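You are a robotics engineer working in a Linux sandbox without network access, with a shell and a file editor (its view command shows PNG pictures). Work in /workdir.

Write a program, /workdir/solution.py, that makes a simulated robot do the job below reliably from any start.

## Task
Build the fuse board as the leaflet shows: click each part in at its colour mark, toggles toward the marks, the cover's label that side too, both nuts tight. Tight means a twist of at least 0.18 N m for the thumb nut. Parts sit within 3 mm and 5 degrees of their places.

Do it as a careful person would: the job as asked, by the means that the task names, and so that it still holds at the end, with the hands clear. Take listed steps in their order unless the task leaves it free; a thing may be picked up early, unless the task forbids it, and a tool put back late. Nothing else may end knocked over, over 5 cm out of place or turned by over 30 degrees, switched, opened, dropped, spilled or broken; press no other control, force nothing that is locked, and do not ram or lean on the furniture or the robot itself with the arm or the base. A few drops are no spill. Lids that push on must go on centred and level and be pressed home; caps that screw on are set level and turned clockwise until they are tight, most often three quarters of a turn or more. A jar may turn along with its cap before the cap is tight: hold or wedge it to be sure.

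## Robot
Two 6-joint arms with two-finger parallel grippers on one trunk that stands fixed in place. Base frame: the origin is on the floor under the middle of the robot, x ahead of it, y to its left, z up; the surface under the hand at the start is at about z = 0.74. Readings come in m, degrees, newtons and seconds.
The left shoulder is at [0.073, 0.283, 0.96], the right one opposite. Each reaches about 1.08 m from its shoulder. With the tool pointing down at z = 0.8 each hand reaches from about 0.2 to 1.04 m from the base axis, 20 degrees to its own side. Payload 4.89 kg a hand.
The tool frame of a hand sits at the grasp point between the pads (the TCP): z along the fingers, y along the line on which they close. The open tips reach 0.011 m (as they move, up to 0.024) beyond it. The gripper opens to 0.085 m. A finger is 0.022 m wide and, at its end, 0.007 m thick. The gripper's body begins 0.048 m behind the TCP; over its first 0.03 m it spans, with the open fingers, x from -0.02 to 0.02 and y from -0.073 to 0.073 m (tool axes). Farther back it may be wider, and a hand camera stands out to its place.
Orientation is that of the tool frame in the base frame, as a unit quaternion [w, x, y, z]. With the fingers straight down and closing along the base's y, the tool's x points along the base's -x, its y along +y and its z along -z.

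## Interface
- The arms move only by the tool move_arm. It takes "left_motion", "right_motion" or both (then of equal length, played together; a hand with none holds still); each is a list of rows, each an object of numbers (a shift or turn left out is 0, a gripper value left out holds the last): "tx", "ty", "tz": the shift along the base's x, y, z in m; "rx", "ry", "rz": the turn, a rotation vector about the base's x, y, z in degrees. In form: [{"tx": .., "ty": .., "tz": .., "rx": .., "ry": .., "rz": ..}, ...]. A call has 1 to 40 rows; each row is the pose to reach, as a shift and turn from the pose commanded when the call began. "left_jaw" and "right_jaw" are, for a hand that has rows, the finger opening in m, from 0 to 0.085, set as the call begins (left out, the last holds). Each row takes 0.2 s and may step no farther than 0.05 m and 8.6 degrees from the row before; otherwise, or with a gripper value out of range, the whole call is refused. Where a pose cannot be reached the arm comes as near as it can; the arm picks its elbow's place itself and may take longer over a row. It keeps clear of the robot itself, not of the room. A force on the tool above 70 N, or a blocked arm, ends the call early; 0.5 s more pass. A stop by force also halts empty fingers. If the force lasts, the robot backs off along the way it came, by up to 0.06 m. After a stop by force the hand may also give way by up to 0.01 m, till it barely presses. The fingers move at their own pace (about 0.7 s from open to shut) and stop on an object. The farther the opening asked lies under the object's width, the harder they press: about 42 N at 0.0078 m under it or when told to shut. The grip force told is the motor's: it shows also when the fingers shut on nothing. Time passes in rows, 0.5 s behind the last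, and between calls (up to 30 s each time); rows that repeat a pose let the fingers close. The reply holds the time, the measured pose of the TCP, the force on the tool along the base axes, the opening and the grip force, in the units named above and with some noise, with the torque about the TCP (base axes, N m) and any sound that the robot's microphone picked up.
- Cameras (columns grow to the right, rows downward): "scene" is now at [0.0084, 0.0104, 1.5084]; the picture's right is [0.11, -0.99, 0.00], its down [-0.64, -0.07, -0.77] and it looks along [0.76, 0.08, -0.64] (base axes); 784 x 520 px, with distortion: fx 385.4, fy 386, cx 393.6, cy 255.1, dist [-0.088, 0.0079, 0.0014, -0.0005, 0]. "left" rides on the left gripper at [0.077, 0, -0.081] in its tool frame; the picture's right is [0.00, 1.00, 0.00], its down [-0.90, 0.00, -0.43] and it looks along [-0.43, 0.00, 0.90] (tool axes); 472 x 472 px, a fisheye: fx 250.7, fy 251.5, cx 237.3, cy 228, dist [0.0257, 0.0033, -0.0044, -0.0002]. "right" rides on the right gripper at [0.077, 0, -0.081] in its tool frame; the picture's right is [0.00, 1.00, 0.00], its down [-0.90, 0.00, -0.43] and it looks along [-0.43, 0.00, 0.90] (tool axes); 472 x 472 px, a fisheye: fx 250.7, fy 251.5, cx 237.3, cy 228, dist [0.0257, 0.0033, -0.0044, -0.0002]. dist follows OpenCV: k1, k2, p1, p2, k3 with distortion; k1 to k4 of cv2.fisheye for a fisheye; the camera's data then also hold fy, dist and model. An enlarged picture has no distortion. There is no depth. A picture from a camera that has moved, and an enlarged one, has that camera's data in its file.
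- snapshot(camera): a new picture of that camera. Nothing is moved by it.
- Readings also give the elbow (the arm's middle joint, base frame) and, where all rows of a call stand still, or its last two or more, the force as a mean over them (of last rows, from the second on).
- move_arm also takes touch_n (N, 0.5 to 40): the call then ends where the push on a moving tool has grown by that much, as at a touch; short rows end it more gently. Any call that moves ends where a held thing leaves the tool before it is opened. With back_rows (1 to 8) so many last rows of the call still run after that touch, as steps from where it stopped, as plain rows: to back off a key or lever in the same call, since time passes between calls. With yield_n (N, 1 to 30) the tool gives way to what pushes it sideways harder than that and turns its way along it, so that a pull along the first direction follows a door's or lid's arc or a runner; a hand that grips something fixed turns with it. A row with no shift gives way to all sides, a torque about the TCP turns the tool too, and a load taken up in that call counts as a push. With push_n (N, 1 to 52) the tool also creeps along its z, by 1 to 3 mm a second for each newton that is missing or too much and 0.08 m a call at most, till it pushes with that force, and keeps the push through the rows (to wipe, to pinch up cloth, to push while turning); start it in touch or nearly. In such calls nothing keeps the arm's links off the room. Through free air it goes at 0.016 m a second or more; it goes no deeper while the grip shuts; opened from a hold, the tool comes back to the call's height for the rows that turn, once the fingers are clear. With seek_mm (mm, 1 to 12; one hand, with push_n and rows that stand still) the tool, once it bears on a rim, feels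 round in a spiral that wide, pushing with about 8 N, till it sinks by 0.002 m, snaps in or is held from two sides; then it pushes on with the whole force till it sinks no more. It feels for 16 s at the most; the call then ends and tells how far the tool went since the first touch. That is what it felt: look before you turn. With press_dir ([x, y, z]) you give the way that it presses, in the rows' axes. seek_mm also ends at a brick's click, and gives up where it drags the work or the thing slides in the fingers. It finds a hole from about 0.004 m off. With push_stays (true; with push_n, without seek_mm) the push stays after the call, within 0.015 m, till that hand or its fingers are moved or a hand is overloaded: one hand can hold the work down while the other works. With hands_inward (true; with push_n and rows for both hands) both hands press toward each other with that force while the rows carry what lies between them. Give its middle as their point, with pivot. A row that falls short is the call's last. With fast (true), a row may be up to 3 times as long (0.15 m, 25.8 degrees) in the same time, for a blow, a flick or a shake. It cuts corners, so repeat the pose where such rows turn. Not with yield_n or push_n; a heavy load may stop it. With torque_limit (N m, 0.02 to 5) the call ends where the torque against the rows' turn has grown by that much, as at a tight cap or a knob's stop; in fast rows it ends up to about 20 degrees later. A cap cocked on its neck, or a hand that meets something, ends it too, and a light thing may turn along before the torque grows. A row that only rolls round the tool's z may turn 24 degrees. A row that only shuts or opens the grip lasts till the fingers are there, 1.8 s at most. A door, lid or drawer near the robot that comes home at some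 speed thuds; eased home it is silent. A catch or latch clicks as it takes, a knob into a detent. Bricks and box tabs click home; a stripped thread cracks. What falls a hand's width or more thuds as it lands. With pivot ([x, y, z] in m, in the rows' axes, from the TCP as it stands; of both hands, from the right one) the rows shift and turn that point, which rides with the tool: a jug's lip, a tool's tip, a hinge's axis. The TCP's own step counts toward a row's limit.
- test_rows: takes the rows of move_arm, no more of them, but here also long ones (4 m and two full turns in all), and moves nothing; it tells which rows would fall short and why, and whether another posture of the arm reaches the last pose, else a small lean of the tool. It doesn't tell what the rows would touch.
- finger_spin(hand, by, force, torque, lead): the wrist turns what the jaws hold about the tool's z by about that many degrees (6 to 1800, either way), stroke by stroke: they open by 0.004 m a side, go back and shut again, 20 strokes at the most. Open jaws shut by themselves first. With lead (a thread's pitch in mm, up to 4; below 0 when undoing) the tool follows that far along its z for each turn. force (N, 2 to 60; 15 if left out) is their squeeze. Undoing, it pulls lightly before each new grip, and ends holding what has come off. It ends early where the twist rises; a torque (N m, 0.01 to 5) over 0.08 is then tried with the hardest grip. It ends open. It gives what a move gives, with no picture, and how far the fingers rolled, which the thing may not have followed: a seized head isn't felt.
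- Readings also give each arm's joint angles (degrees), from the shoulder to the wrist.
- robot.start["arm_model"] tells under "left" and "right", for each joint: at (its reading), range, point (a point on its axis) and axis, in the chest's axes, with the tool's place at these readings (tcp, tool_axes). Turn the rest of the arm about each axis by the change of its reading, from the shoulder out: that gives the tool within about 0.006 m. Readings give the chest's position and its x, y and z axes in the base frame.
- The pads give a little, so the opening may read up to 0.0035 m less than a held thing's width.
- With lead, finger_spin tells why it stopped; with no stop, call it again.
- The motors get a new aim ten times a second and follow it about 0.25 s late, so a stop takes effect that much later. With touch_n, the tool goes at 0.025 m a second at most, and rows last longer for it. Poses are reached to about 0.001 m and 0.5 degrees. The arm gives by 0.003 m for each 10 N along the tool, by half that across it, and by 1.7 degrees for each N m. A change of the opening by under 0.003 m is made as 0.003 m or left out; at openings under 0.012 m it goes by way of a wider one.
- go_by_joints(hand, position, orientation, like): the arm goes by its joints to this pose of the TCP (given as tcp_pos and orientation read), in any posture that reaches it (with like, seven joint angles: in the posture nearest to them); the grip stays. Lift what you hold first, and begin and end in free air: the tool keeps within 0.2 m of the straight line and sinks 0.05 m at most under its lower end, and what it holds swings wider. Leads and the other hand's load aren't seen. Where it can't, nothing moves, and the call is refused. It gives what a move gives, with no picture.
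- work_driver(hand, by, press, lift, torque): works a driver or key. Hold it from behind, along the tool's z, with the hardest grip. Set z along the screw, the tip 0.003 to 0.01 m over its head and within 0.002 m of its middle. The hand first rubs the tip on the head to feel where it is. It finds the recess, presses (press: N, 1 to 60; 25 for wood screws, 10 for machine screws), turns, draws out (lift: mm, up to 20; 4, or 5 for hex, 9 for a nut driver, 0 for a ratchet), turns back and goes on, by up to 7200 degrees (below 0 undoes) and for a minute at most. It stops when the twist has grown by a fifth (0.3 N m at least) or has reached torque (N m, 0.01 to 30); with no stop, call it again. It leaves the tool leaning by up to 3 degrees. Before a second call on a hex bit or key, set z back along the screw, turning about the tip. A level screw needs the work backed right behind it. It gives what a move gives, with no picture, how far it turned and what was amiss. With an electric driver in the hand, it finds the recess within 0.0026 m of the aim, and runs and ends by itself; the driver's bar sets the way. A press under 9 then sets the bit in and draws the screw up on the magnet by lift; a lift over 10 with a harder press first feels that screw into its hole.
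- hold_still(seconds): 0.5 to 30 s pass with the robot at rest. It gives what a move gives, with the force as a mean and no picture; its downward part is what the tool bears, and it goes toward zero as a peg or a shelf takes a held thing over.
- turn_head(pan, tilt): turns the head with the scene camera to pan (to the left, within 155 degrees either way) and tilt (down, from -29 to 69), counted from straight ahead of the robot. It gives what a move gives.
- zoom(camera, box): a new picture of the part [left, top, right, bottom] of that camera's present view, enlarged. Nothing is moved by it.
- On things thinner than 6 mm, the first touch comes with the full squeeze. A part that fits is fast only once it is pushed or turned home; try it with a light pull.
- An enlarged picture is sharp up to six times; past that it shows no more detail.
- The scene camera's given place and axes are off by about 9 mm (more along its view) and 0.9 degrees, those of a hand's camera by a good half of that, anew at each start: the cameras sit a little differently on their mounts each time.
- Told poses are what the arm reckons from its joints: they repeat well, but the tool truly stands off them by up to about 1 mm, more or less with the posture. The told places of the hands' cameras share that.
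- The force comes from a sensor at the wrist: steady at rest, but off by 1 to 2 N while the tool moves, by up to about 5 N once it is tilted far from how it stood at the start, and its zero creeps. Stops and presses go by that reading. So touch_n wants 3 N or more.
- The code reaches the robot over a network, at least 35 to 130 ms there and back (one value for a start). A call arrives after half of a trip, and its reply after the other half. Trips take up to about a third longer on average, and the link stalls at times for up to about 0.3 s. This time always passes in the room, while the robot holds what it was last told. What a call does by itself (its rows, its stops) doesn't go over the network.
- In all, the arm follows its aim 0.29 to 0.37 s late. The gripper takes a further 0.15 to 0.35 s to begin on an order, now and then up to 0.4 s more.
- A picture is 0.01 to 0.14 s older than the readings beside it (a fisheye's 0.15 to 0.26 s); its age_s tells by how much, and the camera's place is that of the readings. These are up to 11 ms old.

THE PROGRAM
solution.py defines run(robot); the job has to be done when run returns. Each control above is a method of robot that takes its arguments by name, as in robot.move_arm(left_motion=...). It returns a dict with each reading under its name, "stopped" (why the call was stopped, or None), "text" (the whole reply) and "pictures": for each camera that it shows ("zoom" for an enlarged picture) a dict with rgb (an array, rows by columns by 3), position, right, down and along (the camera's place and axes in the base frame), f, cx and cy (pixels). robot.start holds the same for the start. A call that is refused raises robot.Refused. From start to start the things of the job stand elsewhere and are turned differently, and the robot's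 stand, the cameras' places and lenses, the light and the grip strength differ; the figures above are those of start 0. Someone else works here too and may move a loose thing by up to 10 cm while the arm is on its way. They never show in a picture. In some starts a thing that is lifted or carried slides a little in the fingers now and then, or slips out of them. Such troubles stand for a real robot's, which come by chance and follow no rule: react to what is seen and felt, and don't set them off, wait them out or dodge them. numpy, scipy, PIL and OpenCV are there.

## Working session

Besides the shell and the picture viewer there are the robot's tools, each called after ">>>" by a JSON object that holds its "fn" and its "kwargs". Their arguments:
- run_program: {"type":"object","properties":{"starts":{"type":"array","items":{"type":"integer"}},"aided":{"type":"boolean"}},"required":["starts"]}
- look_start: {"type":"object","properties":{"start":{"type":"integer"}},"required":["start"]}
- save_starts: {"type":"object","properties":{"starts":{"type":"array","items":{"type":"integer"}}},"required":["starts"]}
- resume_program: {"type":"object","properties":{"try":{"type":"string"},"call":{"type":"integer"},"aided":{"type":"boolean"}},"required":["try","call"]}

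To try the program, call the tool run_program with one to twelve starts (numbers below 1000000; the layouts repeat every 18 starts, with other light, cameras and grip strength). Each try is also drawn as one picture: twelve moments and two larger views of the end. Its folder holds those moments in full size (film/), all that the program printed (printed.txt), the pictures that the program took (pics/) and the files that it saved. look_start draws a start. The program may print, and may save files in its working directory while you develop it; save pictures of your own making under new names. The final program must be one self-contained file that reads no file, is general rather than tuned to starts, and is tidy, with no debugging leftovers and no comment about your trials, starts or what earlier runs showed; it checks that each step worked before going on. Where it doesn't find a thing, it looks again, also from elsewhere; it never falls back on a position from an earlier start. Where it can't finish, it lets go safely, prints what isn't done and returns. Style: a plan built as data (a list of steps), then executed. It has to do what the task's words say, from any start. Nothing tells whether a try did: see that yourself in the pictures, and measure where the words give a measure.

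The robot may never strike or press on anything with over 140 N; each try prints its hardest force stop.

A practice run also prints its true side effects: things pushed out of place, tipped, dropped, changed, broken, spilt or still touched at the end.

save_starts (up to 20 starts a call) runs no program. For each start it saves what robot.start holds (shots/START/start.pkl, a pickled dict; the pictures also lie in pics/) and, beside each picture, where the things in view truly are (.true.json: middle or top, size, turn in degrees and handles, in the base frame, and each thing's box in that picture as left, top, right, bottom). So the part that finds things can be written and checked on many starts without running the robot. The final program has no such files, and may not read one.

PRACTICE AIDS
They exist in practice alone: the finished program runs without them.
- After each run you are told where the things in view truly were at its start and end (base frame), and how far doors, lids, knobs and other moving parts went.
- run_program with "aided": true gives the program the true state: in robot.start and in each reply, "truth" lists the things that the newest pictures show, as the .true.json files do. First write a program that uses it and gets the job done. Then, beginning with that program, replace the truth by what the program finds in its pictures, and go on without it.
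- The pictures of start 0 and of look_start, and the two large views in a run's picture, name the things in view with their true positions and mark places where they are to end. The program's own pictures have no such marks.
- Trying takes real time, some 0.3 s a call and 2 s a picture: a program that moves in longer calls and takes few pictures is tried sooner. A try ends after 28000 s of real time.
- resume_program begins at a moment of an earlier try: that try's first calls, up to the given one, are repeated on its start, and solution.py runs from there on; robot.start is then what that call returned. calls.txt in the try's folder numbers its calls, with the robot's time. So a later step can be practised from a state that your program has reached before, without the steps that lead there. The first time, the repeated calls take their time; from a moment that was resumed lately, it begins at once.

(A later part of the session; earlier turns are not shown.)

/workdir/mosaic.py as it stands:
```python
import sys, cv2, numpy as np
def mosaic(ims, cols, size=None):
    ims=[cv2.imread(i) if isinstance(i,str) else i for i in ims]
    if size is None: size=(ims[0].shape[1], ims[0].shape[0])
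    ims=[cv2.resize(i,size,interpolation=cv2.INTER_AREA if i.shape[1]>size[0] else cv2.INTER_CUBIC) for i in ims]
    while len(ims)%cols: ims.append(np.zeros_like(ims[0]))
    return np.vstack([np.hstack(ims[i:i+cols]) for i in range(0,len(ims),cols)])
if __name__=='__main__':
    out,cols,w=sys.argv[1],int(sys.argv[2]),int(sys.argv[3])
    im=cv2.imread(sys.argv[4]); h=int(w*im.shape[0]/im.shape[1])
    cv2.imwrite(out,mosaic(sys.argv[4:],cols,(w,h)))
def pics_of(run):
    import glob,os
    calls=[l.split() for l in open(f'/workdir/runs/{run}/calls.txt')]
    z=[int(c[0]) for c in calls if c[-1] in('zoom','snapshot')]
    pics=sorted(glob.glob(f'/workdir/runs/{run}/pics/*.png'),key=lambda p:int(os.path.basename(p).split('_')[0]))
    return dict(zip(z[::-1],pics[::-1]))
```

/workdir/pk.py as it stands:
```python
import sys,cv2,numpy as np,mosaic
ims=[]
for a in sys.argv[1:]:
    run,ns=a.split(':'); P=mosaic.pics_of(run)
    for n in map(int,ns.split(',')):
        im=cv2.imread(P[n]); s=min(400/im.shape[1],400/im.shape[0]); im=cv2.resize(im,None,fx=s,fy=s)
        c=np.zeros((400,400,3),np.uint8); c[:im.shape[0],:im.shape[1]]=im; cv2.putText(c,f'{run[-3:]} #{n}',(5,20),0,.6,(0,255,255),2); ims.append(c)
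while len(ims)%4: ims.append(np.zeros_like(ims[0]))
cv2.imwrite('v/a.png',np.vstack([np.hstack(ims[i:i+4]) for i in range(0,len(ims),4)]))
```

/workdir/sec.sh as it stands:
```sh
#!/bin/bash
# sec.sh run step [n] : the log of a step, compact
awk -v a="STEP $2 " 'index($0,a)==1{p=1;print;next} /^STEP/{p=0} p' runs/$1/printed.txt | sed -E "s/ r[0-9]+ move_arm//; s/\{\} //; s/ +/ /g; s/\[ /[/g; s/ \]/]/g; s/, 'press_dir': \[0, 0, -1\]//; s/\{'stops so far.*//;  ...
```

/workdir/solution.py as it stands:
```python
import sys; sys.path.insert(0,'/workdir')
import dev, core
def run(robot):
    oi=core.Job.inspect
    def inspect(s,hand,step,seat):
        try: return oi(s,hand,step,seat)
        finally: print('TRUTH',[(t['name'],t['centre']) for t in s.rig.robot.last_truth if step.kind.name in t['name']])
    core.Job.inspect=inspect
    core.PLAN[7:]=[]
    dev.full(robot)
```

```bash
cd /workdir && cp sol_024.py solution.py; grep -n "STEP\|TRUTH\|: the\|: it\|: there\|heard" runs/025_start202/printed.txt | cut -c1-230 | head -50; echo; grep -n "STEP\|TRUTH\|: the\|: it\|: there\|: no" runs/025_start198/printed.txt | cut -c1-200 | head -40
```

```text
4:STEP 0 neutral bar
14:  #124 t113.0 r144 move_arm left n4 {'touch_n': 5} p[ 0.6588 -0.1768  0.7816] F[0.9 1.1 0.4] M[-0.16 -0.04 -0.09] o0.0561 stopped in row 2 (left hand): the force on the tool changed by as much as was asked; the commanded pose n
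15:neutral bar: the left hand did not arrive (stopped in row 2 (left hand): the force on the tool changed by as much as was asked; the commanded pose now lies on the row's line, as far along as the tool got)
21:  #129 t126.2 r158 move_arm left n8 {'touch_n': 3} p[0.6621 0.0671 0.7636] F[ 0.2 -0.1  1. ] M[0.   0.   0.01] o0.0561 stopped in row 8 (left hand): the force on the tool changed by as much as was asked; the commanded pose now 
36:  #184 t182.7 r221 move_arm right n4 {'touch_n': 5} p[ 0.6757 -0.1611  0.7829] F[-0.3  0.3  1.7] M[ 0.08 -0.02  0.03] o0.0561 stopped in row 2 (right hand): the force on the tool changed by as much as was asked; the commanded p
37:neutral bar: the right hand did not arrive (stopped in row 2 (right hand): the force on the tool changed by as much as was asked; the commanded pose now lies on the row's line, as far along as the tool got)
43:  #189 t196.0 r235 move_arm right n4 {'touch_n': 5} p[ 0.6759 -0.1899  0.7836] F[-0.4 -0.1  1.6] M[-0.13 -0.05 -0.01] o0.0561 stopped in row 2 (right hand): the force on the tool changed by as much as was asked; the commanded p
46:  #192 t203.8 r243 move_arm right n31 {'touch_n': 5} p[ 0.6624 -0.2042  0.7836] F[ 0.2 -0.8  1.4] M[-0.04 -0.02  0.02] o0.0561 stopped in row 21 (right hand): the force on the tool changed by as much as was asked; the commanded
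58:  #245 t253.7 r298 move_arm left n2 {'touch_n': 5} p[ 0.6597 -0.1955  0.7742] F[-0.2  0.3  0.8] M[-0.04 -0.01  0.  ] o0.0675 stopped in row 2 (left hand): the force on the tool changed by as much as was asked; the commanded pos
60:neutral bar: the fingers do not get down to it
79:  #318 t345.1 r399 move_arm right n4 {'touch_n': 5} p[ 0.6771 -0.175   0.7804] F[0.5 0.3 2.4] M[-0.04  0.05  0.  ] o0.0561 stopped in row 2 (right hand): the force on the tool changed by as much as was asked; the commanded pose
80:neutral bar: the right hand did not arrive (stopped in row 2 (right hand): the force on the tool changed by as much as was asked; the commanded pose now lies on the row's line, as far along as the tool got)
85:  #322 t354.8 r409 move_arm right n4 {'touch_n': 5} p[ 0.6748 -0.1745  0.7801] F[0.  0.3 2.1] M[-0.02  0.03  0.01] o0.0561 stopped in row 2 (right hand): the force on the tool changed by as much as was asked; the commanded pose
88:  #325 t362.7 r416 move_arm right n31 {'touch_n': 5} p[ 0.6605 -0.189   0.7805] F[0.1 0.  2.2] M[0.   0.03 0.02] o0.0561 stopped in row 22 (right hand): the force on the tool changed by as much as was asked; the commanded pose 
107:  #397 t450.0 r508 move_arm right n4 {'touch_n': 5} p[ 0.6757 -0.1746  0.7815] F[0.2 1.3 0.8] M[-0.19  0.03  0.02] o0.0561 stopped in row 2 (right hand): the force on the tool changed by as much as was asked; the commanded pos
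108:neutral bar: the right hand did not arrive (stopped in row 2 (right hand): the force on the tool changed by as much as was asked; the commanded pose now lies on the row's line, as far along as the tool got)
114:  #402 t463.3 r523 move_arm right n7 {'touch_n': 3} p[0.6623 0.0782 0.7639] F[0.3 0.6 1.5] M[-0.1   0.04  0.01] o0.0561 stopped in row 7 (right hand): the force on the tool changed by as much as was asked; the commanded pose n
139:  #469 t533.9 r604 move_arm left n5 {} p[0.8826 0.1276 0.779 ] F[-2.6  1.5 20.3] M[0.07 0.06 0.01] o0.0141  {'heard': 'snap'}
144:TRUTH [('neutral bar', [0.883, 0.126, 0.758]), ('neutral bar', [0.642, -0.013, 0.747])]
146:STEP 1 neutral bar
157:  #483 t564.1 r635 move_arm left n7 {'touch_n': 3} p[0.6474 0.0661 0.7638] F[0.  0.7 0.2] M[-0.16 -0.03  0.02] o0.0561 stopped in row 7 (left hand): the force on the tool changed by as much as was asked; the commanded pose now
179:  #504 t597.4 r670 move_arm left n5 {} p[0.8785 0.0502 0.7752] F[-11.3   5.5  27.3] M[0.   0.12 0.  ] o0.0561  {'heard': 'snap'}
184:TRUTH [('neutral bar', [0.883, 0.126, 0.758]), ('neutral bar', [0.883, 0.05, 0.758])]
186:STEP 2 earth bar
197:  #518 t629.5 r702 move_arm left n8 {'touch_n': 3} p[0.635  0.0496 0.7666] F[ 0.4  0.9 -0.7] M[-0.15 -0.13 -0.04] o0.0561 stopped in row 6 (left hand): the force on the tool changed by as much as was asked; the commanded pose 
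220:  #540 t666.0 r740 move_arm right n5 {} p[ 0.8813 -0.0268  0.7763] F[-4.4 -2.8 19.9] M[-0.07  0.2   0.01] o0.0561  {'heard': 'snap'}
225:TRUTH [('earth bar', [0.883, -0.026, 0.758])]
227:STEP 3 main switch
232:  #549 t687.2 r759 move_arm left n2 {'touch_n': 5} p[ 0.977  -0.007   0.7895] F[ 0.1  0.8 -0.2] M[-0.12 -0.04 -0.04] o0.0851 stopped in row 1 (left hand): the force on the tool changed by as much as was asked; the commanded po
234:main switch: the fingers do not get down to it
248:  #591 t733.1 r811 move_arm left n4 {'touch_n': 5} p[ 0.6711 -0.1824  0.7749] F[-0.3  0.5 -0.1] M[-0.12 -0.1  -0.02] o0.0801 stopped in row 2 (left hand): the force on the tool changed by as much as was asked; the commanded po
249:main switch: the left hand did not arrive (stopped in row 2 (left hand): the force on the tool changed by as much as was asked; the commanded pose now lies on the row's line, as far along as the tool got)
255:  #597 t745.2 r827 move_arm left n8 {'touch_n': 3} p[0.6741 0.2972 0.7579] F[-0.2  0.4 -2.8] M[-0.05 -0.12  0.  ] o0.0801 stopped in row 7 (left hand): the force on the tool changed by as much as was asked; the commanded pose 
264:  #647 t787.1 r883 move_arm left n2 {'touch_n': 5} p[0.7073 0.2981 0.7687] F[-1.6 -0.6  0.8] M[ 0.03 -0.14 -0.06] o0.0563 stopped in row 2 (left hand): the force on the tool changed by as much as was asked; the commanded pose 
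272:  #654 t801.9 r899 move_arm left n7 {'touch_n': 3} p[0.6617 0.2976 0.8081] F[ 0.7  0.6 -1.5] M[ 0.   -0.11 -0.03] o0.0451 stopped in row 7 (left hand): the force on the tool changed by as much as was asked; the commanded pose 
315:  #695 t863.9 r982 move_arm left n5 {} p[0.8202 0.1232 0.8144] F[-6.8  2.9 26.6] M[ 0.21 -0.21  0.16] o0.0449  {'heard': 'snap'}
320:TRUTH [('main switch', [0.82, 0.123, 0.784])]
322:STEP 4 trip switch
333:  #709 t897.7 r1019 move_arm right n4 {'touch_n': 5} p[ 0.6709 -0.2038  0.7816] F[ 0.4  0.4 -0.6] M[-0.1   0.09 -0.01] o0.0449 stopped in row 2 (right hand): the force on the tool changed by as much as was asked; the commanded
334:trip switch: the right hand did not arrive (stopped in row 2 (right hand): the force on the tool changed by as much as was asked; the commanded pose now lies on the row's line, as far along as the tool got)
337:  #712 t907.1 r1028 move_arm right n31 {'touch_n': 5} p[ 0.6845 -0.3832  0.7642] F[-0.3  0.  -0.5] M[-0.06 -0.04  0.01] o0.0449 stopped in row 26 (right hand): the force on the tool changed by as much as was asked; the command
356:  #771 t970.3 r1105 move_arm right n8 {'touch_n': 3} p[0.6668 0.2996 0.809 ] F[-1.5  0.8  2.5] M[ 0.12  0.01 -0.01] o0.0451 stopped in row 7 (right hand): the force on the tool changed by as much as was asked; the commanded po
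377:  #793 t1004.5 r1142 move_arm left n5 {} p[0.8203 0.0861 0.8154] F[-3.7 -1.2 13.4] M[ 0.11 -0.12  0.02] o0.0449  {'heard': 'snap'}
382:TRUTH [('trip switch', [0.82, 0.086, 0.784])]
384:STEP 5 yellow breaker
396:  #808 t1038.4 r1176 move_arm right n8 {'touch_n': 3} p[0.6697 0.2975 0.8067] F[-3.1  0.8  3.2] M[ 0.   -0.07 -0.05] o0.0449 stopped in row 7 (right hand): the force on the tool changed by as much as was asked; the commanded p
420:  #833 t1076.9 r1220 move_arm left n5 {} p[0.821  0.0538 0.8148] F[-9.4  0.2 33.9] M[ 0.16  0.41 -0.23] o0.0449  {'heard': 'snap'}
425:TRUTH [('yellow breaker', [0.702, -0.457, 0.749]), ('yellow breaker', [0.821, 0.059, 0.784])]
427:STEP 6 black breaker
438:  #847 t1109.8 r1245 move_arm right n4 {'touch_n': 5} p[ 0.682  -0.1964  0.7883] F[ 0.7 -0.5  2.3] M[ 0.08  0.09 -0.02] o0.0568 stopped in row 2 (right hand): the force on the tool changed by as much as was asked; the commande

4:STEP 0 neutral bar
14:  #124 t115.5 r150 move_arm right n4 {'touch_n': 5} p[0.6206 0.0416 0.7704] F[-0.6 -0.8  1.7] M[-0.05 -0.08 -0.14] o0.0561 stopped in row 4 (right hand): the force on the tool changed by as much as
15:neutral bar: the right hand did not arrive (stopped in row 4 (right hand): the force on the tool changed by as much as was asked; the commanded pose now lies on the row's line, as far along as the 
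20:  #128 t124.5 r160 move_arm right n4 {'touch_n': 5} p[0.6327 0.0471 0.7707] F[ 1.5 -0.5 -0.2] M[0.15 0.2  0.04] o0.0561 stopped in row 4 (right hand): the force on the tool changed by as much as wa
23:  #131 t133.0 r169 move_arm right n31 {'touch_n': 5} p[0.6332 0.0466 0.7707] F[ 1.5 -0.5  0. ] M[0.12 0.14 0.03] o0.0561 stopped in row 24 (right hand): the force on the tool changed by as much as 
43:  #213 t263.6 r304 move_arm right n4 {'touch_n': 5} p[0.6185 0.1309 0.7742] F[-0.6 -1.1  0.2] M[ 0.09 -0.07  0.01] o0.0561 stopped in row 3 (right hand): the force on the tool changed by as much as
44:neutral bar: the right hand did not arrive (stopped in row 3 (right hand): the force on the tool changed by as much as was asked; the commanded pose now lies on the row's line, as far along as the 
49:  #217 t271.6 r313 move_arm right n4 {'touch_n': 5} p[0.6206 0.0558 0.7737] F[-0.3 -0.4  0.5] M[ 0.05 -0.07  0.  ] o0.0561 stopped in row 4 (right hand): the force on the tool changed by as much as
52:  #220 t280.1 r322 move_arm right n32 {'touch_n': 5} p[0.6207 0.0567 0.7736] F[-0.1 -0.1  1.2] M[ 0.01 -0.04  0.  ] o0.0561 stopped in row 24 (right hand): the force on the tool changed by as much 
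72:  #293 t377.2 r421 move_arm right n4 {'touch_n': 5} p[0.6206 0.0567 0.7723] F[-1.2 -0.5  1.2] M[ 0.04 -0.21 -0.01] o0.0561 stopped in row 4 (right hand): the force on the tool changed by as much as
73:neutral bar: the right hand did not arrive (stopped in row 4 (right hand): the force on the tool changed by as much as was asked; the commanded pose now lies on the row's line, as far along as the 
78:  #297 t387.5 r431 move_arm right n4 {'touch_n': 5} p[0.6171 0.0586 0.7721] F[-1.  -0.6  1.5] M[ 0.07 -0.05 -0.01] o0.0561 stopped in row 4 (right hand): the force on the tool changed by as much as
81:  #300 t396.0 r439 move_arm right n31 {'touch_n': 5} p[0.6181 0.0593 0.7722] F[-0.4 -0.7  1.9] M[ 0.06  0.01 -0.02] o0.0561 stopped in row 24 (right hand): the force on the tool changed by as much 
94:neutral bar: the fingers did not close on it
108:  #407 t515.3 r570 move_arm left n4 {'touch_n': 5} p[0.6336 0.1523 0.7696] F[0.3 0.2 0.9] M[0.   0.03 0.  ] o0.0561 stopped in row 4 (left hand): the force on the tool changed by as much as was as
109:neutral bar: the left hand did not arrive (stopped in row 4 (left hand): the force on the tool changed by as much as was asked; the commanded pose now lies on the row's line, as far along as the t
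114:  #411 t523.7 r579 move_arm left n4 {'touch_n': 5} p[ 0.6356 -0.0133  0.7788] F[ 0.  -0.3  1.8] M[0.   0.08 0.  ] o0.0561 stopped in row 2 (left hand): the force on the tool changed by as much as 
117:  #414 t534.4 r591 move_arm left n31 {'touch_n': 5} p[0.6234 0.406  0.7611] F[-0.2  0.2  0.5] M[-0.07 -0.06  0.01] o0.0561 stopped in row 27 (left hand): the force on the tool changed by as much a
132:  #469 t593.8 r660 move_arm left n4 {'touch_n': 5} p[0.6204 0.0744 0.7739] F[2.9 0.6 0.5] M[-0.08  0.3  -0.21] o0.0561 stopped in row 3 (left hand): the force on the tool changed by as much as was
133:neutral bar: the left hand did not arrive (stopped in row 3 (left hand): the force on the tool changed by as much as was asked; the commanded pose now lies on the row's line, as far along as the t
138:  #473 t604.1 r671 move_arm left n4 {'touch_n': 5} p[0.6059 0.0582 0.773 ] F[ 0.2  0.7 -0.1] M[-0.08 -0.05 -0.1 ] o0.0561 stopped in row 4 (left hand): the force on the tool changed by as much as 
141:  #476 t612.6 r680 move_arm left n32 {'touch_n': 5} p[0.6047 0.0588 0.7733] F[-0.8  0.  -0.4] M[-0.01 -0.16 -0.04] o0.0561 stopped in row 24 (left hand): the force on the tool changed by as much a
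158:  #533 t678.0 r756 move_arm right n4 {'touch_n': 5} p[0.6328 0.0462 0.7712] F[ 1.7 -0.8  0.7] M[0.13 0.19 0.05] o0.0561 stopped in row 4 (right hand): the force on the tool changed by as much as w
159:neutral bar: the right hand did not arrive (stopped in row 4 (right hand): the force on the tool changed by as much as was asked; the commanded pose now lies on the row's line, as far along as the
164:  #537 t689.4 r768 move_arm right n4 {'touch_n': 5} p[0.6202 0.0486 0.7736] F[-0.7 -0.4  1.2] M[-0.01 -0.12 -0.04] o0.0561 stopped in row 3 (right hand): the force on the tool changed by as much a
167:  #540 t697.9 r777 move_arm right n31 {'touch_n': 5} p[0.6204 0.0476 0.7734] F[-1.4 -1.   1. ] M[ 0.07 -0.19 -0.1 ] o0.0561 stopped in row 24 (right hand): the force on the tool changed by as much
187:  #613 t795.9 r898 move_arm right n4 {'touch_n': 5} p[0.6078 0.0709 0.7722] F[ 2.2 -0.5  4.2] M[ 0.26  0.42 -0.13] o0.0561 stopped in row 4 (right hand): the force on the tool changed by as much a
188:neutral bar: the right hand did not arrive (stopped in row 4 (right hand): the force on the tool changed by as much as was asked; the commanded pose now lies on the row's line, as far along as the
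193:  #617 t806.1 r911 move_arm right n4 {'touch_n': 5} p[0.6198 0.0481 0.7741] F[-1.4 -0.6  1.3] M[ 0.04 -0.13 -0.14] o0.0561 stopped in row 3 (right hand): the force on the tool changed by as much a
196:  #620 t814.6 r920 move_arm right n31 {'touch_n': 5} p[0.6203 0.0479 0.7742] F[-1.8 -1.   2. ] M[ 0.   -0.14 -0.13] o0.0561 stopped in row 24 (right hand): the force on the tool changed by as much
216:  #693 t912.0 r1030 move_arm left n8 {'touch_n': 3} p[0.6371 0.1334 0.7643] F[0.1 1.  1.4] M[-0.11 -0.11  0.16] o0.0561 stopped in row 7 (left hand): the force on the tool changed by as much as wa
241:TRUTH [('neutral bar', [0.625, 0.402, 0.747]), ('neutral bar', [0.833, 0.126, 0.758])]
243:STEP 1 neutral bar
249:  #722 t960.6 r1081 move_arm left n2 {'touch_n': 5} p[0.6317 0.3954 0.7852] F[-2.2  1.3  0.4] M[-0.12 -0.16 -0.07] o0.0675 stopped in row 1 (left hand): the force on the tool changed by as much as
251:neutral bar: the fingers do not get down to it
260:  #787 t1034.2 r1169 move_arm left n2 {'touch_n': 5} p[0.6303 0.3969 0.774 ] F[-0.8  0.9  1.2] M[-0.18 -0.13 -0.02] o0.0675 stopped in row 1 (left hand): the force on the tool changed by as much a
262:neutral bar: the fingers do not get down to it
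272:  #854 t1115.3 r1253 move_arm left n2 {'touch_n': 5} p[0.6306 0.396  0.7674] F[-1.5  0.8  1.4] M[-0.13 -0.14 -0.05] o0.0675 stopped in row 2 (left hand): the force on the tool changed by as much a
279:  #860 t1128.0 r1263 move_arm left n4 {'touch_n': 5} p[0.6203 0.0654 0.7738] F[3.1 0.8 1.1] M[-0.1   0.27 -0.22] o0.0561 stopped in row 3 (left hand): the force on the tool changed by as much as w
280:neutral bar: the left hand did not arrive (stopped in row 3 (left hand): the force on the tool changed by as much as was asked; the commanded pose now lies on the row's line, as far along as the t
```

```bash
cd /workdir && ./sec.sh 025_start202 3 | tail -52 | cut -c1-150; ./sec.sh 025_start202 5 | tail -22 | cut -c1-150
```

```text
 fit refine #652 d[0.37 -0.72 -0.53 0.26 -0.42 0.07] sup0.88 n193 col[0.77 0.99] f345
 #653 t799.8 left n4 {touch_n: 5} p[0.6614 0.2977 0.8122] F[0.2 0.8 -2.9] o0.0451 
 #654 t801.9 left n7 {touch_n: 3} p[0.6617 0.2976 0.8081] F[0.7 0.6 -1.5] o0.0451 TOUCH@7
 #655 t803.2 left n1 {left_jaw: 0.0561} p[0.6617 0.2976 0.8081] F[0.4 0.7 -1.] o0.0563 
 #656 t804.4 left n3 p[0.6619 0.2976 0.857] F[0.3 1.3 -2.3] o0.0563 
PLAN main switch 0.0s left cost0.4 w45 lean 0->0 tcp[0. 0. 67.] from [0.674 0.299] to [0.82 0.122] up[0 0 1] F
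 #657 t806.9 left n9 {left_jaw: 0.0559} p[0.6733 0.2989 0.8558] F[-0.8 0.2 -1.] o0.0563 
 #659 t808.7 left n2 {touch_n: 5} p[0.6734 0.2986 0.8358] F[-0.7 0.1 -0.5] o0.0563 
 #660 t810.8 left n2 {touch_n: 5} p[0.6738 0.299 0.8063] F[-0.6 0.2 -0.7] o0.0563 
 #661 t812.3 left n1 {left_jaw: 0.0329} p[0.6738 0.299 0.8065] F[-0.3 0.4 -0.6] o0.0449 
 #662 t813.8 left n4 p[0.6731 0.299 0.9022] F[-0.1 -0.1 -2.7] o0.0449 
 #663 t817.4 left n15 p[0.8196 0.1227 0.9015] F[-0.3 0.8 -3.2] o0.0449 
 fit refine #664 d[-0.44 -0.76 -0.09 -0.24 0.09 0.02] sup0.57 n261 col[0.74 0.89] f327
 fit refine #664 d[-0.49 -0.93 -0.17 0.1 0.09 -0.01] sup0.79 n259 col[0.75 0.89] f327
 fit examine_board #666 d[0.5 -0.47 -1. 0.07 -0.02 0.04] sup0.74 n645 col[0.83 0.65] f342
 #667 t822.0 left n4 {touch_n: 5} p[0.8204 0.1212 0.8226] F[-0.1 0.3 -2.6] o0.0449 
 fit refine #668 d[0.37 -0.01 0.51 -0.02 -0.07 0.02] sup0.83 n260 col[0.71 0.89] f329
 fit refine #668 d[0.37 -0.02 0.49 -0.02 -0.08 0.02] sup0.83 n260 col[0.71 0.89] f329
 #669 t823.4 left n3 p[0.8202 0.1236 0.8227] F[-0.1 -0.1 -2.8] o0.0449 
 #670 t825.0 left n5 p[0.8202 0.1238 0.8184] F[-0.6 -0.2 -2.2] o0.0449 
 #671 t826.7 left n5 p[0.8204 0.1237 0.8152] F[-0.8 0.5 -0.9] o0.0449 
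 #672 t828.4 left n5 p[0.8202 0.1237 0.8152] F[-2.9 1.1 6.9] o0.0449 
 #673 t830.1 left n5 p[0.8201 0.1237 0.8152] F[-3.7 0.1 13.4] o0.0449 
 #674 t831.8 left n5 p[0.8202 0.1237 0.8151] F[-4.6 2.2 20.1] o0.0449 
 #675 t833.4 left n5 p[0.8202 0.1236 0.815] F[-6.7 2.5 27.2] o0.0449 
 #676 t835.1 left n5 p[0.8202 0.1236 0.8148] F[-9.4 3.6 35.5] o0.0449 
 #677 t836.8 left n5 p[0.8204 0.1235 0.8146] F[-12.5 4.5 43.6] o0.0449 
 #678 t838.5 left n5 p[0.8205 0.1235 0.8145] F[-14.5 5. 51.1] o0.0449 
 #679 t840.1 left n5 p[0.8205 0.1235 0.8145] F[-16.2 5.4 56.6] o0.0449 
 #680 t842.6 left n9 {push_n: 2} p[0.8204 0.1234 0.8145] F[-0.6 -0.3 -0.3] o0.0449 
 #681 t845.1 left n9 {touch_n: 6} p[0.8201 0.1238 0.8438] F[-0.4 0.4 -3.4] o0.0449 
 #682 t846.4 left n3 p[0.8194 0.1234 0.9017] F[-0.3 0.5 -3.5] o0.0449 
 #683 t847.9 left n4 p[0.8205 0.1217 0.901] F[-0.3 0.5 -3.3] o0.0449 
 fit refine #684 d[-0.42 -0.06 0.05 0.03 0.02 -0.04] sup0.76 n259 col[0.77 0.88] f327
 fit refine #684 d[-0.42 -0.06 0.05 0.03 0.02 -0.03] sup0.76 n259 col[0.76 0.88] f327
 fit examine_board #686 d[0.16 0.16 0.19 0.04 -0.02 -0.01] sup0.79 n621 col[0.84 0.64] f342
 #687 t852.4 left n4 {touch_n: 5} p[0.8205 0.1211 0.8225] F[-0.3 0.2 -2.5] o0.0449 
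 fit refine #688 d[0.4 0.15 0.53 0.08 -0.12 -0.02] sup0.82 n259 col[0.74 0.88] f327
 fit refine #688 d[0.4 0.16 0.56 0.09 -0.11 -0.03] sup0.81 n259 col[0.74 0.88] f327
 #689 t853.8 left n3 p[0.8207 0.1229 0.8217] F[-0.5 0.2 -2.9] o0.0449 
 #690 t855.5 left n5 p[0.8204 0.123 0.8183] F[-0.6 0. -2.5] o0.0449 
 #691 t857.1 left n5 p[0.8204 0.1231 0.8146] F[-1.1 0.3 -1.] o0.0449 
 #692 t858.8 left n5 p[0.8203 0.1233 0.8145] F[-3.9 1.7 8.2] o0.0449 
 #693 t860.5 left n5 p[0.8203 0.1234 0.8144] F[-2.1 2.1 13.1] o0.0449 
 #694 t862.2 left n5 p[0.8203 0.1233 0.8144] F[-2.2 3.2 18.7] o0.0449 
 #695 t863.9 left n5 p[0.8202 0.1232 0.8144] F[-6.8 2.9 26.6] o0.0449 {heard: snap}
 #696 t866.3 left n9 {push_n: 2} p[0.8202 0.1231 0.8145] F[-0.3 0.5 -1.1] o0.0449 
 #697 t867.6 left n1 {left_jaw: 0.0559} p[0.82 0.1229 0.8134] F[-0.6 0.2 -0.8] o0.0563 
 #698 t868.7 left n2 p[0.8203 0.1228 0.8543] F[-0.3 0.1 -2.] o0.0563 
 fit inspect #699 d[-1.65 0.46 0.04 0.06 0.07 -0.31] sup0.83 n287 col[0.86 1.] f568
TRUTH [(main switch, [0.82, 0.123, 0.784])]
CKPT 699 done 3 rss 326
 #817 t1055.4 left n4 p[0.6804 0.2995 0.9014] F[-0.1 0.2 -2.8] o0.0449 
 #818 t1059.1 left n15 p[0.8201 0.0534 0.9015] F[-0.3 0.3 -2.3] o0.0449 
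 fit refine #819 d[0.08 -0.64 -0.58 -0.06 -0.45 -0.02] sup0.63 n198 col[0.78 0.84] f350
 fit refine #819 d[0.01 -0.75 -0.96 0.26 -0.71 -0.1] sup0.79 n195 col[0.78 0.83] f350
 fit examine_board #823 d[0. -0.08 0.12 0.02 0. -0.01] sup0.78 n651 col[0.82 0.75] f571
 #824 t1063.7 left n4 {touch_n: 5} p[0.8205 0.0534 0.8246] F[0. -0.2 -2.] o0.0449 
 fit refine #825 d[-0.07 -0.04 0.06 0.02 0.14 -0.13] sup0.82 n195 col[0.76 0.83] f355
 fit refine #825 d[-0.08 -0.04 0.06 0.02 0.14 -0.14] sup0.82 n195 col[0.76 0.83] f355
 #826 t1065.1 left n3 p[0.821 0.0544 0.8236] F[0.6 -2.2 -1.5] o0.0449 
 #827 t1066.8 left n5 p[0.821 0.0543 0.821] F[-0.3 -1.1 1.6] o0.0449 
 #828 t1068.4 left n5 p[0.8212 0.0544 0.8199] F[-1.6 -1.7 6.9] o0.0449 
 #829 t1070.1 left n5 p[0.8214 0.0541 0.8187] F[-1.8 -1.6 10.8] o0.0449 
 #830 t1071.8 left n5 p[0.8214 0.0541 0.8186] F[-0.7 -2.2 17.5] o0.0449 
 #831 t1073.5 left n5 p[0.8213 0.054 0.8182] F[-2.3 -2.1 25.5] o0.0449 
 #832 t1075.3 left n5 p[0.8213 0.0541 0.8179] F[-2.6 -1.6 30.7] o0.0449 
 #833 t1076.9 left n5 p[0.821 0.0538 0.8148] F[-9.4 0.2 33.9] o0.0449 {heard: snap}
 #834 t1079.4 left n9 {push_n: 2} p[0.821 0.0542 0.8149] F[0. -3. -1.1] o0.0449 
 #835 t1081.1 left n1 {left_jaw: 0.0559} p[0.821 0.0543 0.8149] F[-0.5 0. -1.5] o0.0561 
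 #836 t1082.2 left n2 p[0.8209 0.0543 0.8533] F[-0.2 0.3 -1.8] o0.0561 
 fit inspect #837 d[0.11 0.35 0.36 -0.37 -0.48 -0.14] sup0.87 n235 col[0.77 1.] f590
TRUTH [(yellow breaker, [0.702, -0.457, 0.749]), (yellow breaker, [0.821, 0.059, 0.784])]
CKPT 837 done 5 rss 333
```

```bash
cd /workdir && sed -n '479,489p' runs/024_start202/calls.txt | tr '\n' ';'; echo; sed -n '351,384p' runs/024_start202/calls.txt | tr '\n' ';'; echo; sed -n '421,431p' runs/024_start202/calls.txt | tr '\n' ';'; python3 - <<'E'
import mosaic,json
P=mosaic.pics_of('024_start202')
for n in (351,372,421,457,479,527,565,605): print(n,json.load(open(P[n][:-3]+'json'))['position'])
E
python3 pk.py 024_start202:486,487,537,575
```

```text
479 727.0 s zoom;480 728.4 s move_arm;481 730.0 s move_arm;482 731.7 s move_arm;483 734.2 s move_arm;484 735.6 s move_arm;485 736.7 s move_arm;486 736.8 s zoom;487 743.1 s move_arm;488 747.4 s move_arm;489 747.5 s zoom;
351 505.1 s zoom;352 506.4 s move_arm;353 507.7 s move_arm;354 509.4 s move_arm;355 511.1 s move_arm;356 512.8 s move_arm;357 514.4 s move_arm;358 516.1 s move_arm;359 517.8 s move_arm;360 519.5 s move_arm;361 521.1 s move_arm;362 522.8 s move_arm;363 524.5 s move_arm;364 527.0 s move_arm;365 529.4 s move_arm;366 530.7 s move_arm;367 532.2 s move_arm;368 532.2 s zoom;369 532.3 s zoom;370 532.4 s zoom;371 536.7 s move_arm;372 536.7 s zoom;373 538.0 s move_arm;374 539.7 s move_arm;375 541.4 s move_arm;376 543.1 s move_arm;377 544.8 s move_arm;378 547.2 s move_arm;379 548.5 s move_arm;380 549.6 s move_arm;381 549.6 s zoom;382 556.6 s move_arm;383 560.7 s move_arm;384 560.7 s zoom;
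421 631.9 s zoom;422 633.2 s move_arm;423 634.9 s move_arm;424 636.5 s move_arm;425 638.2 s move_arm;426 640.7 s move_arm;427 642.0 s move_arm;428 643.0 s move_arm;429 643.1 s zoom;430 647.8 s move_arm;431 651.7 s move_arm;351 [0.8195, 0.0468, 0.9032]
372 [0.8207, 0.0474, 0.9029]
421 [0.8193, 0.0102, 0.9035]
457 [0.8194, -0.0231, 0.9049]
479 [0.8197, -0.0248, 0.9017]
527 [0.8201, -0.0457, 0.9056]
565 [0.8197, -0.0631, 0.9048]
605 [0.8209, -0.0824, 0.9046]Traceback (most recent call last):
  File "/workdir/pk.py", line 6, in <module>
    im=cv2.imread(P[n]); s=min(400/im.shape[1],400/im.shape[0]); im=cv2.resize(im,None,fx=s,fy=s)
                  ~^^^
KeyError: 487
```

View /workdir/v/a.png

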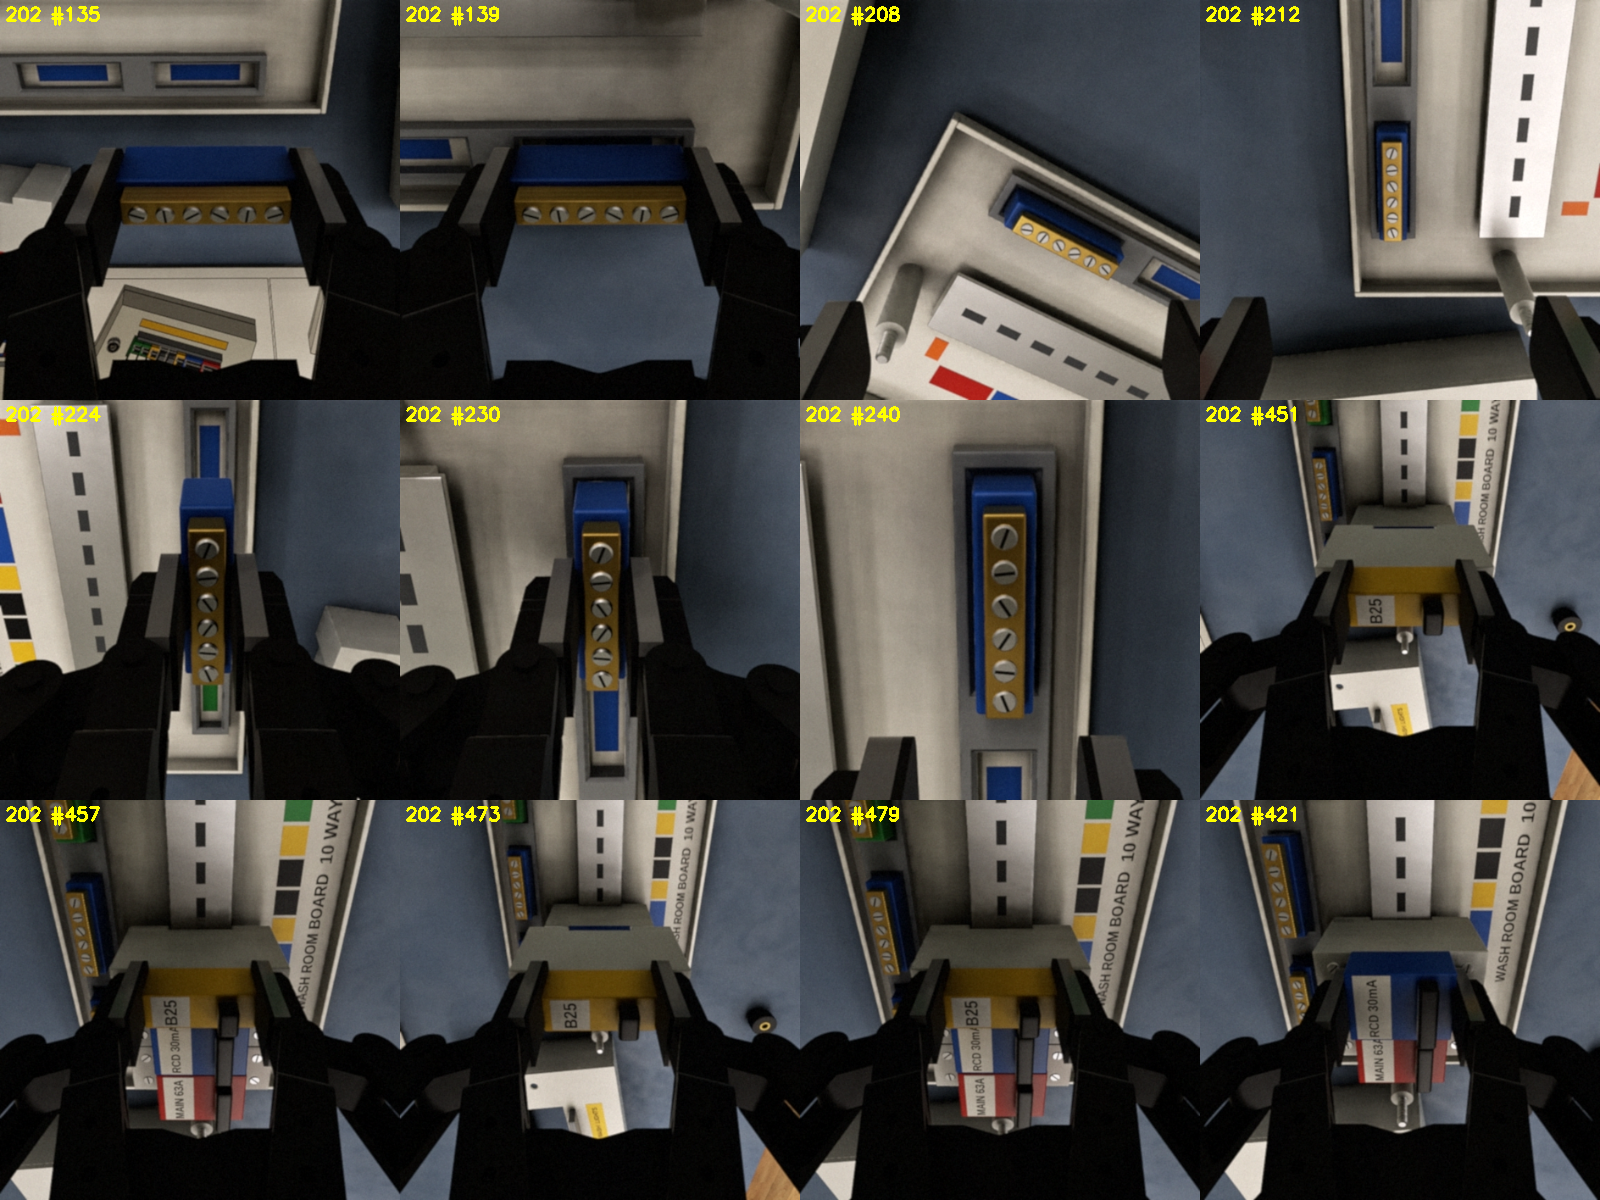

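```bash
cd /workdir && cat > solution.py <<'E'
import numpy as np
def run(robot):
    s=robot.start
    hand=min(('left','right'),key=lambda h:s[h+'_tcp_pos'][2])
    def go(rows,**k):
        r=robot.move_arm(**{hand+'_motion':rows},**k); print(r[hand+'_tcp_pos'],r[hand+'_ft_force'],r[hand+'_opening'],r.get('heard'),r['stopped']); return r
    print(hand,s[hand+'_tcp_pos'],s[hand+'_opening'],s.get('heard'),s['text'][:600])
    def truth():
        r=robot.snapshot(camera=hand); print([t for t in r.get('truth',[]) if 'yellow' in t['name'] or 'trip' in t['name']])
    truth()
    go([{}]*8,push_n=2,press_dir=[0,0,-1]); truth()
    for _ in range(8):
        r=go([{'tz':.001}]*3)
    truth()
E
```

```text
(no output)
```

>>> {"fn": "resume_program", "kwargs": {"try": "024_start202", "call": 482, "aided": true}}

```text
start 202: the program ran to its end; ended at 744 s after 12 calls; force stops 0; side effects: fb breaker3 is still touched; picture: runs/026_start202/film.png
truly, at the start (base frame, m): fuse board cover middle [0.871, 0.383, 0.769], turned -82.0 degrees; main switch middle [0.978, -0.009, 0.758], turned -10.0 degrees; trip switch middle [0.93, -0.46, 0.758], turned 48.0 degrees; yellow breaker middle [0.702, -0.457, 0.749], turned -138.0 degrees; black breaker middle [1.001, -0.262, 0.749], turned 115.0 degrees; black breaker middle [0.609, -0.321, 0.749], turned 121.0 degrees; yellow breaker middle [0.822, -0.226, 0.749], turned -85.0 degrees; green breaker middle [0.967, -0.146, 0.749], turned 155.0 degrees; green breaker middle [0.633, -0.198, 0.749], turned -124.0 degrees; end stop middle [0.732, -0.268, 0.745], turned 13.0 degrees; thumb nut middle [0.718, 0.252, 0.748], turned 15.0 degrees; end stop middle [0.837, -0.408, 0.745], turned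 82.0 degrees; thumb nut middle [0.65, 0.202, 0.748], turned 92.0 degrees; neutral bar middle [0.676, 0.134, 0.747], turned 111.0 degrees; neutral bar middle [0.642, -0.013, 0.747], turned -29.0 degrees; earth bar middle [0.689, 0.321, 0.747], turned -150.0 degrees
truly, at the end (base frame, m): fuse board cover middle [0.871, 0.383, 0.769], turned -82.0 degrees; main switch middle [0.82, 0.125, 0.785], turned -90.0 degrees; trip switch middle [0.821, 0.089, 0.786], turned -90.0 degrees; yellow breaker middle [0.702, -0.457, 0.749], turned -138.0 degrees; black breaker middle [1.001, -0.262, 0.749], turned 115.0 degrees; black breaker middle [0.609, -0.321, 0.749], turned 121.0 degrees; yellow breaker middle [0.821, 0.06, 0.787], turned -90.0 degrees; green breaker middle [0.967, -0.146, 0.749], turned 155.0 degrees; green breaker middle [0.633, -0.198, 0.749], turned -124.0 degrees; end stop middle [0.732, -0.268, 0.745], turned 13.0 degrees; thumb nut middle [0.718, 0.252, 0.748], turned 15.0 degrees; end stop middle [0.837, -0.408, 0.745], turned 82.0 degrees; thumb nut middle [0.65, 0.202, 0.748], turned 92.0 degrees; neutral bar middle [0.883, 0.127, 0.759], turned -90.0 degrees; neutral bar middle [0.883, 0.051, 0.76], turned 90.0 degrees; earth bar middle [0.884, -0.025, 0.761], turned -90.0 degrees
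left [0.8207, 0.0542, 0.8159] 0.0451 snap t: 731.7
left_tcp_pos: [0.8207, 0.0542, 0.8159]
left_orientation: [-0.006, 0.71, -0.704, -0.011]
left_ft_force: [-1.4, -1.7, 1.6]
left_moment: [-0.02, 0.05, -0.02]
left_opening: 0.0451
left_grip_force: 49.2
left_joint angles: [16.9, 59.0, 0.0, 48.9, 107.1, 91.2, 107.4]
left_elbow: [0.4062, 0.3081, 1.1791]
right_tcp_pos: [0.4498, -0.3596, 1.27]
right_orientation: [0.001, 0.001, 1.0, 0.001]
right_ft_force: [0.4, -0.7, 1.2]
right_moment: [0.07, 0.06, -0.01]
right_opening: 0.0561
right_grip_force: 0.1
right_joint angles: [-11.1, -13.1, 0.0, 82.5, 69.5, 89.9, -11.1]
right_elbow: [-0.0332, -0.395, 1
[{'name': 'trip switch', 'centre': [0.82, 0.088, 0.784], 'size': [0.036, 0.08, 0.07], 'yaw': -90.0, 'tilt': 1, 'foot_top_z': [0.749, 0.82]}, {'name': 'yellow breaker', 'centre': [0.702, -0.457, 0.749], 'size': [0.018, 0.08, 0.07], 'yaw': -138.0, 'tilt': 90, 'foot_top_z': [0.74, 0.757]}, {'name': 'yellow breaker', 'centre': [0.82, 0.06, 0.785], 'size': [0.018, 0.08, 0.07], 'yaw': -90.0, 'tilt': 1, 'foot_top_z': [0.75, 0.82]}]
[0.8208, 0.0543, 0.8158] [-0.4, -2.2, -0.1] 0.0451 None None
[{'name': 'trip switch', 'centre': [0.82, 0.088, 0.784], 'size': [0.036, 0.08, 0.07], 'yaw': -90.0, 'tilt': 1, 'foot_top_z': [0.749, 0.82]}, {'name': 'yellow breaker', 'centre': [0.702, -0.457, 0.749], 'size': [0.018, 0.08, 0.07], 'yaw': -138.0, 'tilt': 90, 'foot_top_z': [0.74, 0.757]}, {'name': 'yellow breaker', 'centre': [0.82, 0.06, 0.785], 'size': [0.018, 0.08, 0.07], 'yaw': -90.0, 'tilt': 1, 'foot_top_z': [0.749, 0.82]}]
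[0.8208, 0.0543, 0.8157] [-1.4, -1.6, 2.0] 0.0451 None None
[0.8208, 0.0542, 0.8157] [-0.6, -0.3, -4.0] 0.0451 None None
[0.8208, 0.0545, 0.8158] [-0.2, -2.8, -5.2] 0.0451 None None
[0.8207, 0.0546, 0.8159] [-0.6, -0.4, -8.2] 0.0451 None None
[0.8206, 0.0546, 0.816] [-1.0, -0.2, -11.9] 0.0451 None None
[0.8205, 0.0548, 0.8167] [-0.9, 0.3, -12.9] 0.0451 None None
[0.8208, 0.0548, 0.8176] [-0.7, 0.3, -13.1] 0.0451 None None
[0.8209, 0.055, 0.8186] [-0.7, 0.0, -13.1] 0.0451 None None
[{'name': 'trip switch', 'centre': [0.821, 0.089, 0.786], 'size': [0.036, 0.08, 0.07], 'yaw': -90.0, 'tilt': 1, 'foot_top_z': [0.75, 0.822]}, {'name': 'yellow breaker', 'centre': [0.702, -0.457, 0.749], 'size': [0.018, 0.08, 0.07], 'yaw': -138.0, 'tilt': 90, 'foot_top_z': [0.74, 0.757]}, {'name': 'yellow breaker', 'centre': [0.821, 0.06, 0.787], 'size': [0.018, 0.08, 0.07], 'yaw': -90.0, 'tilt': 1, 'foot_top_z': [0.752, 0.823]}]
```

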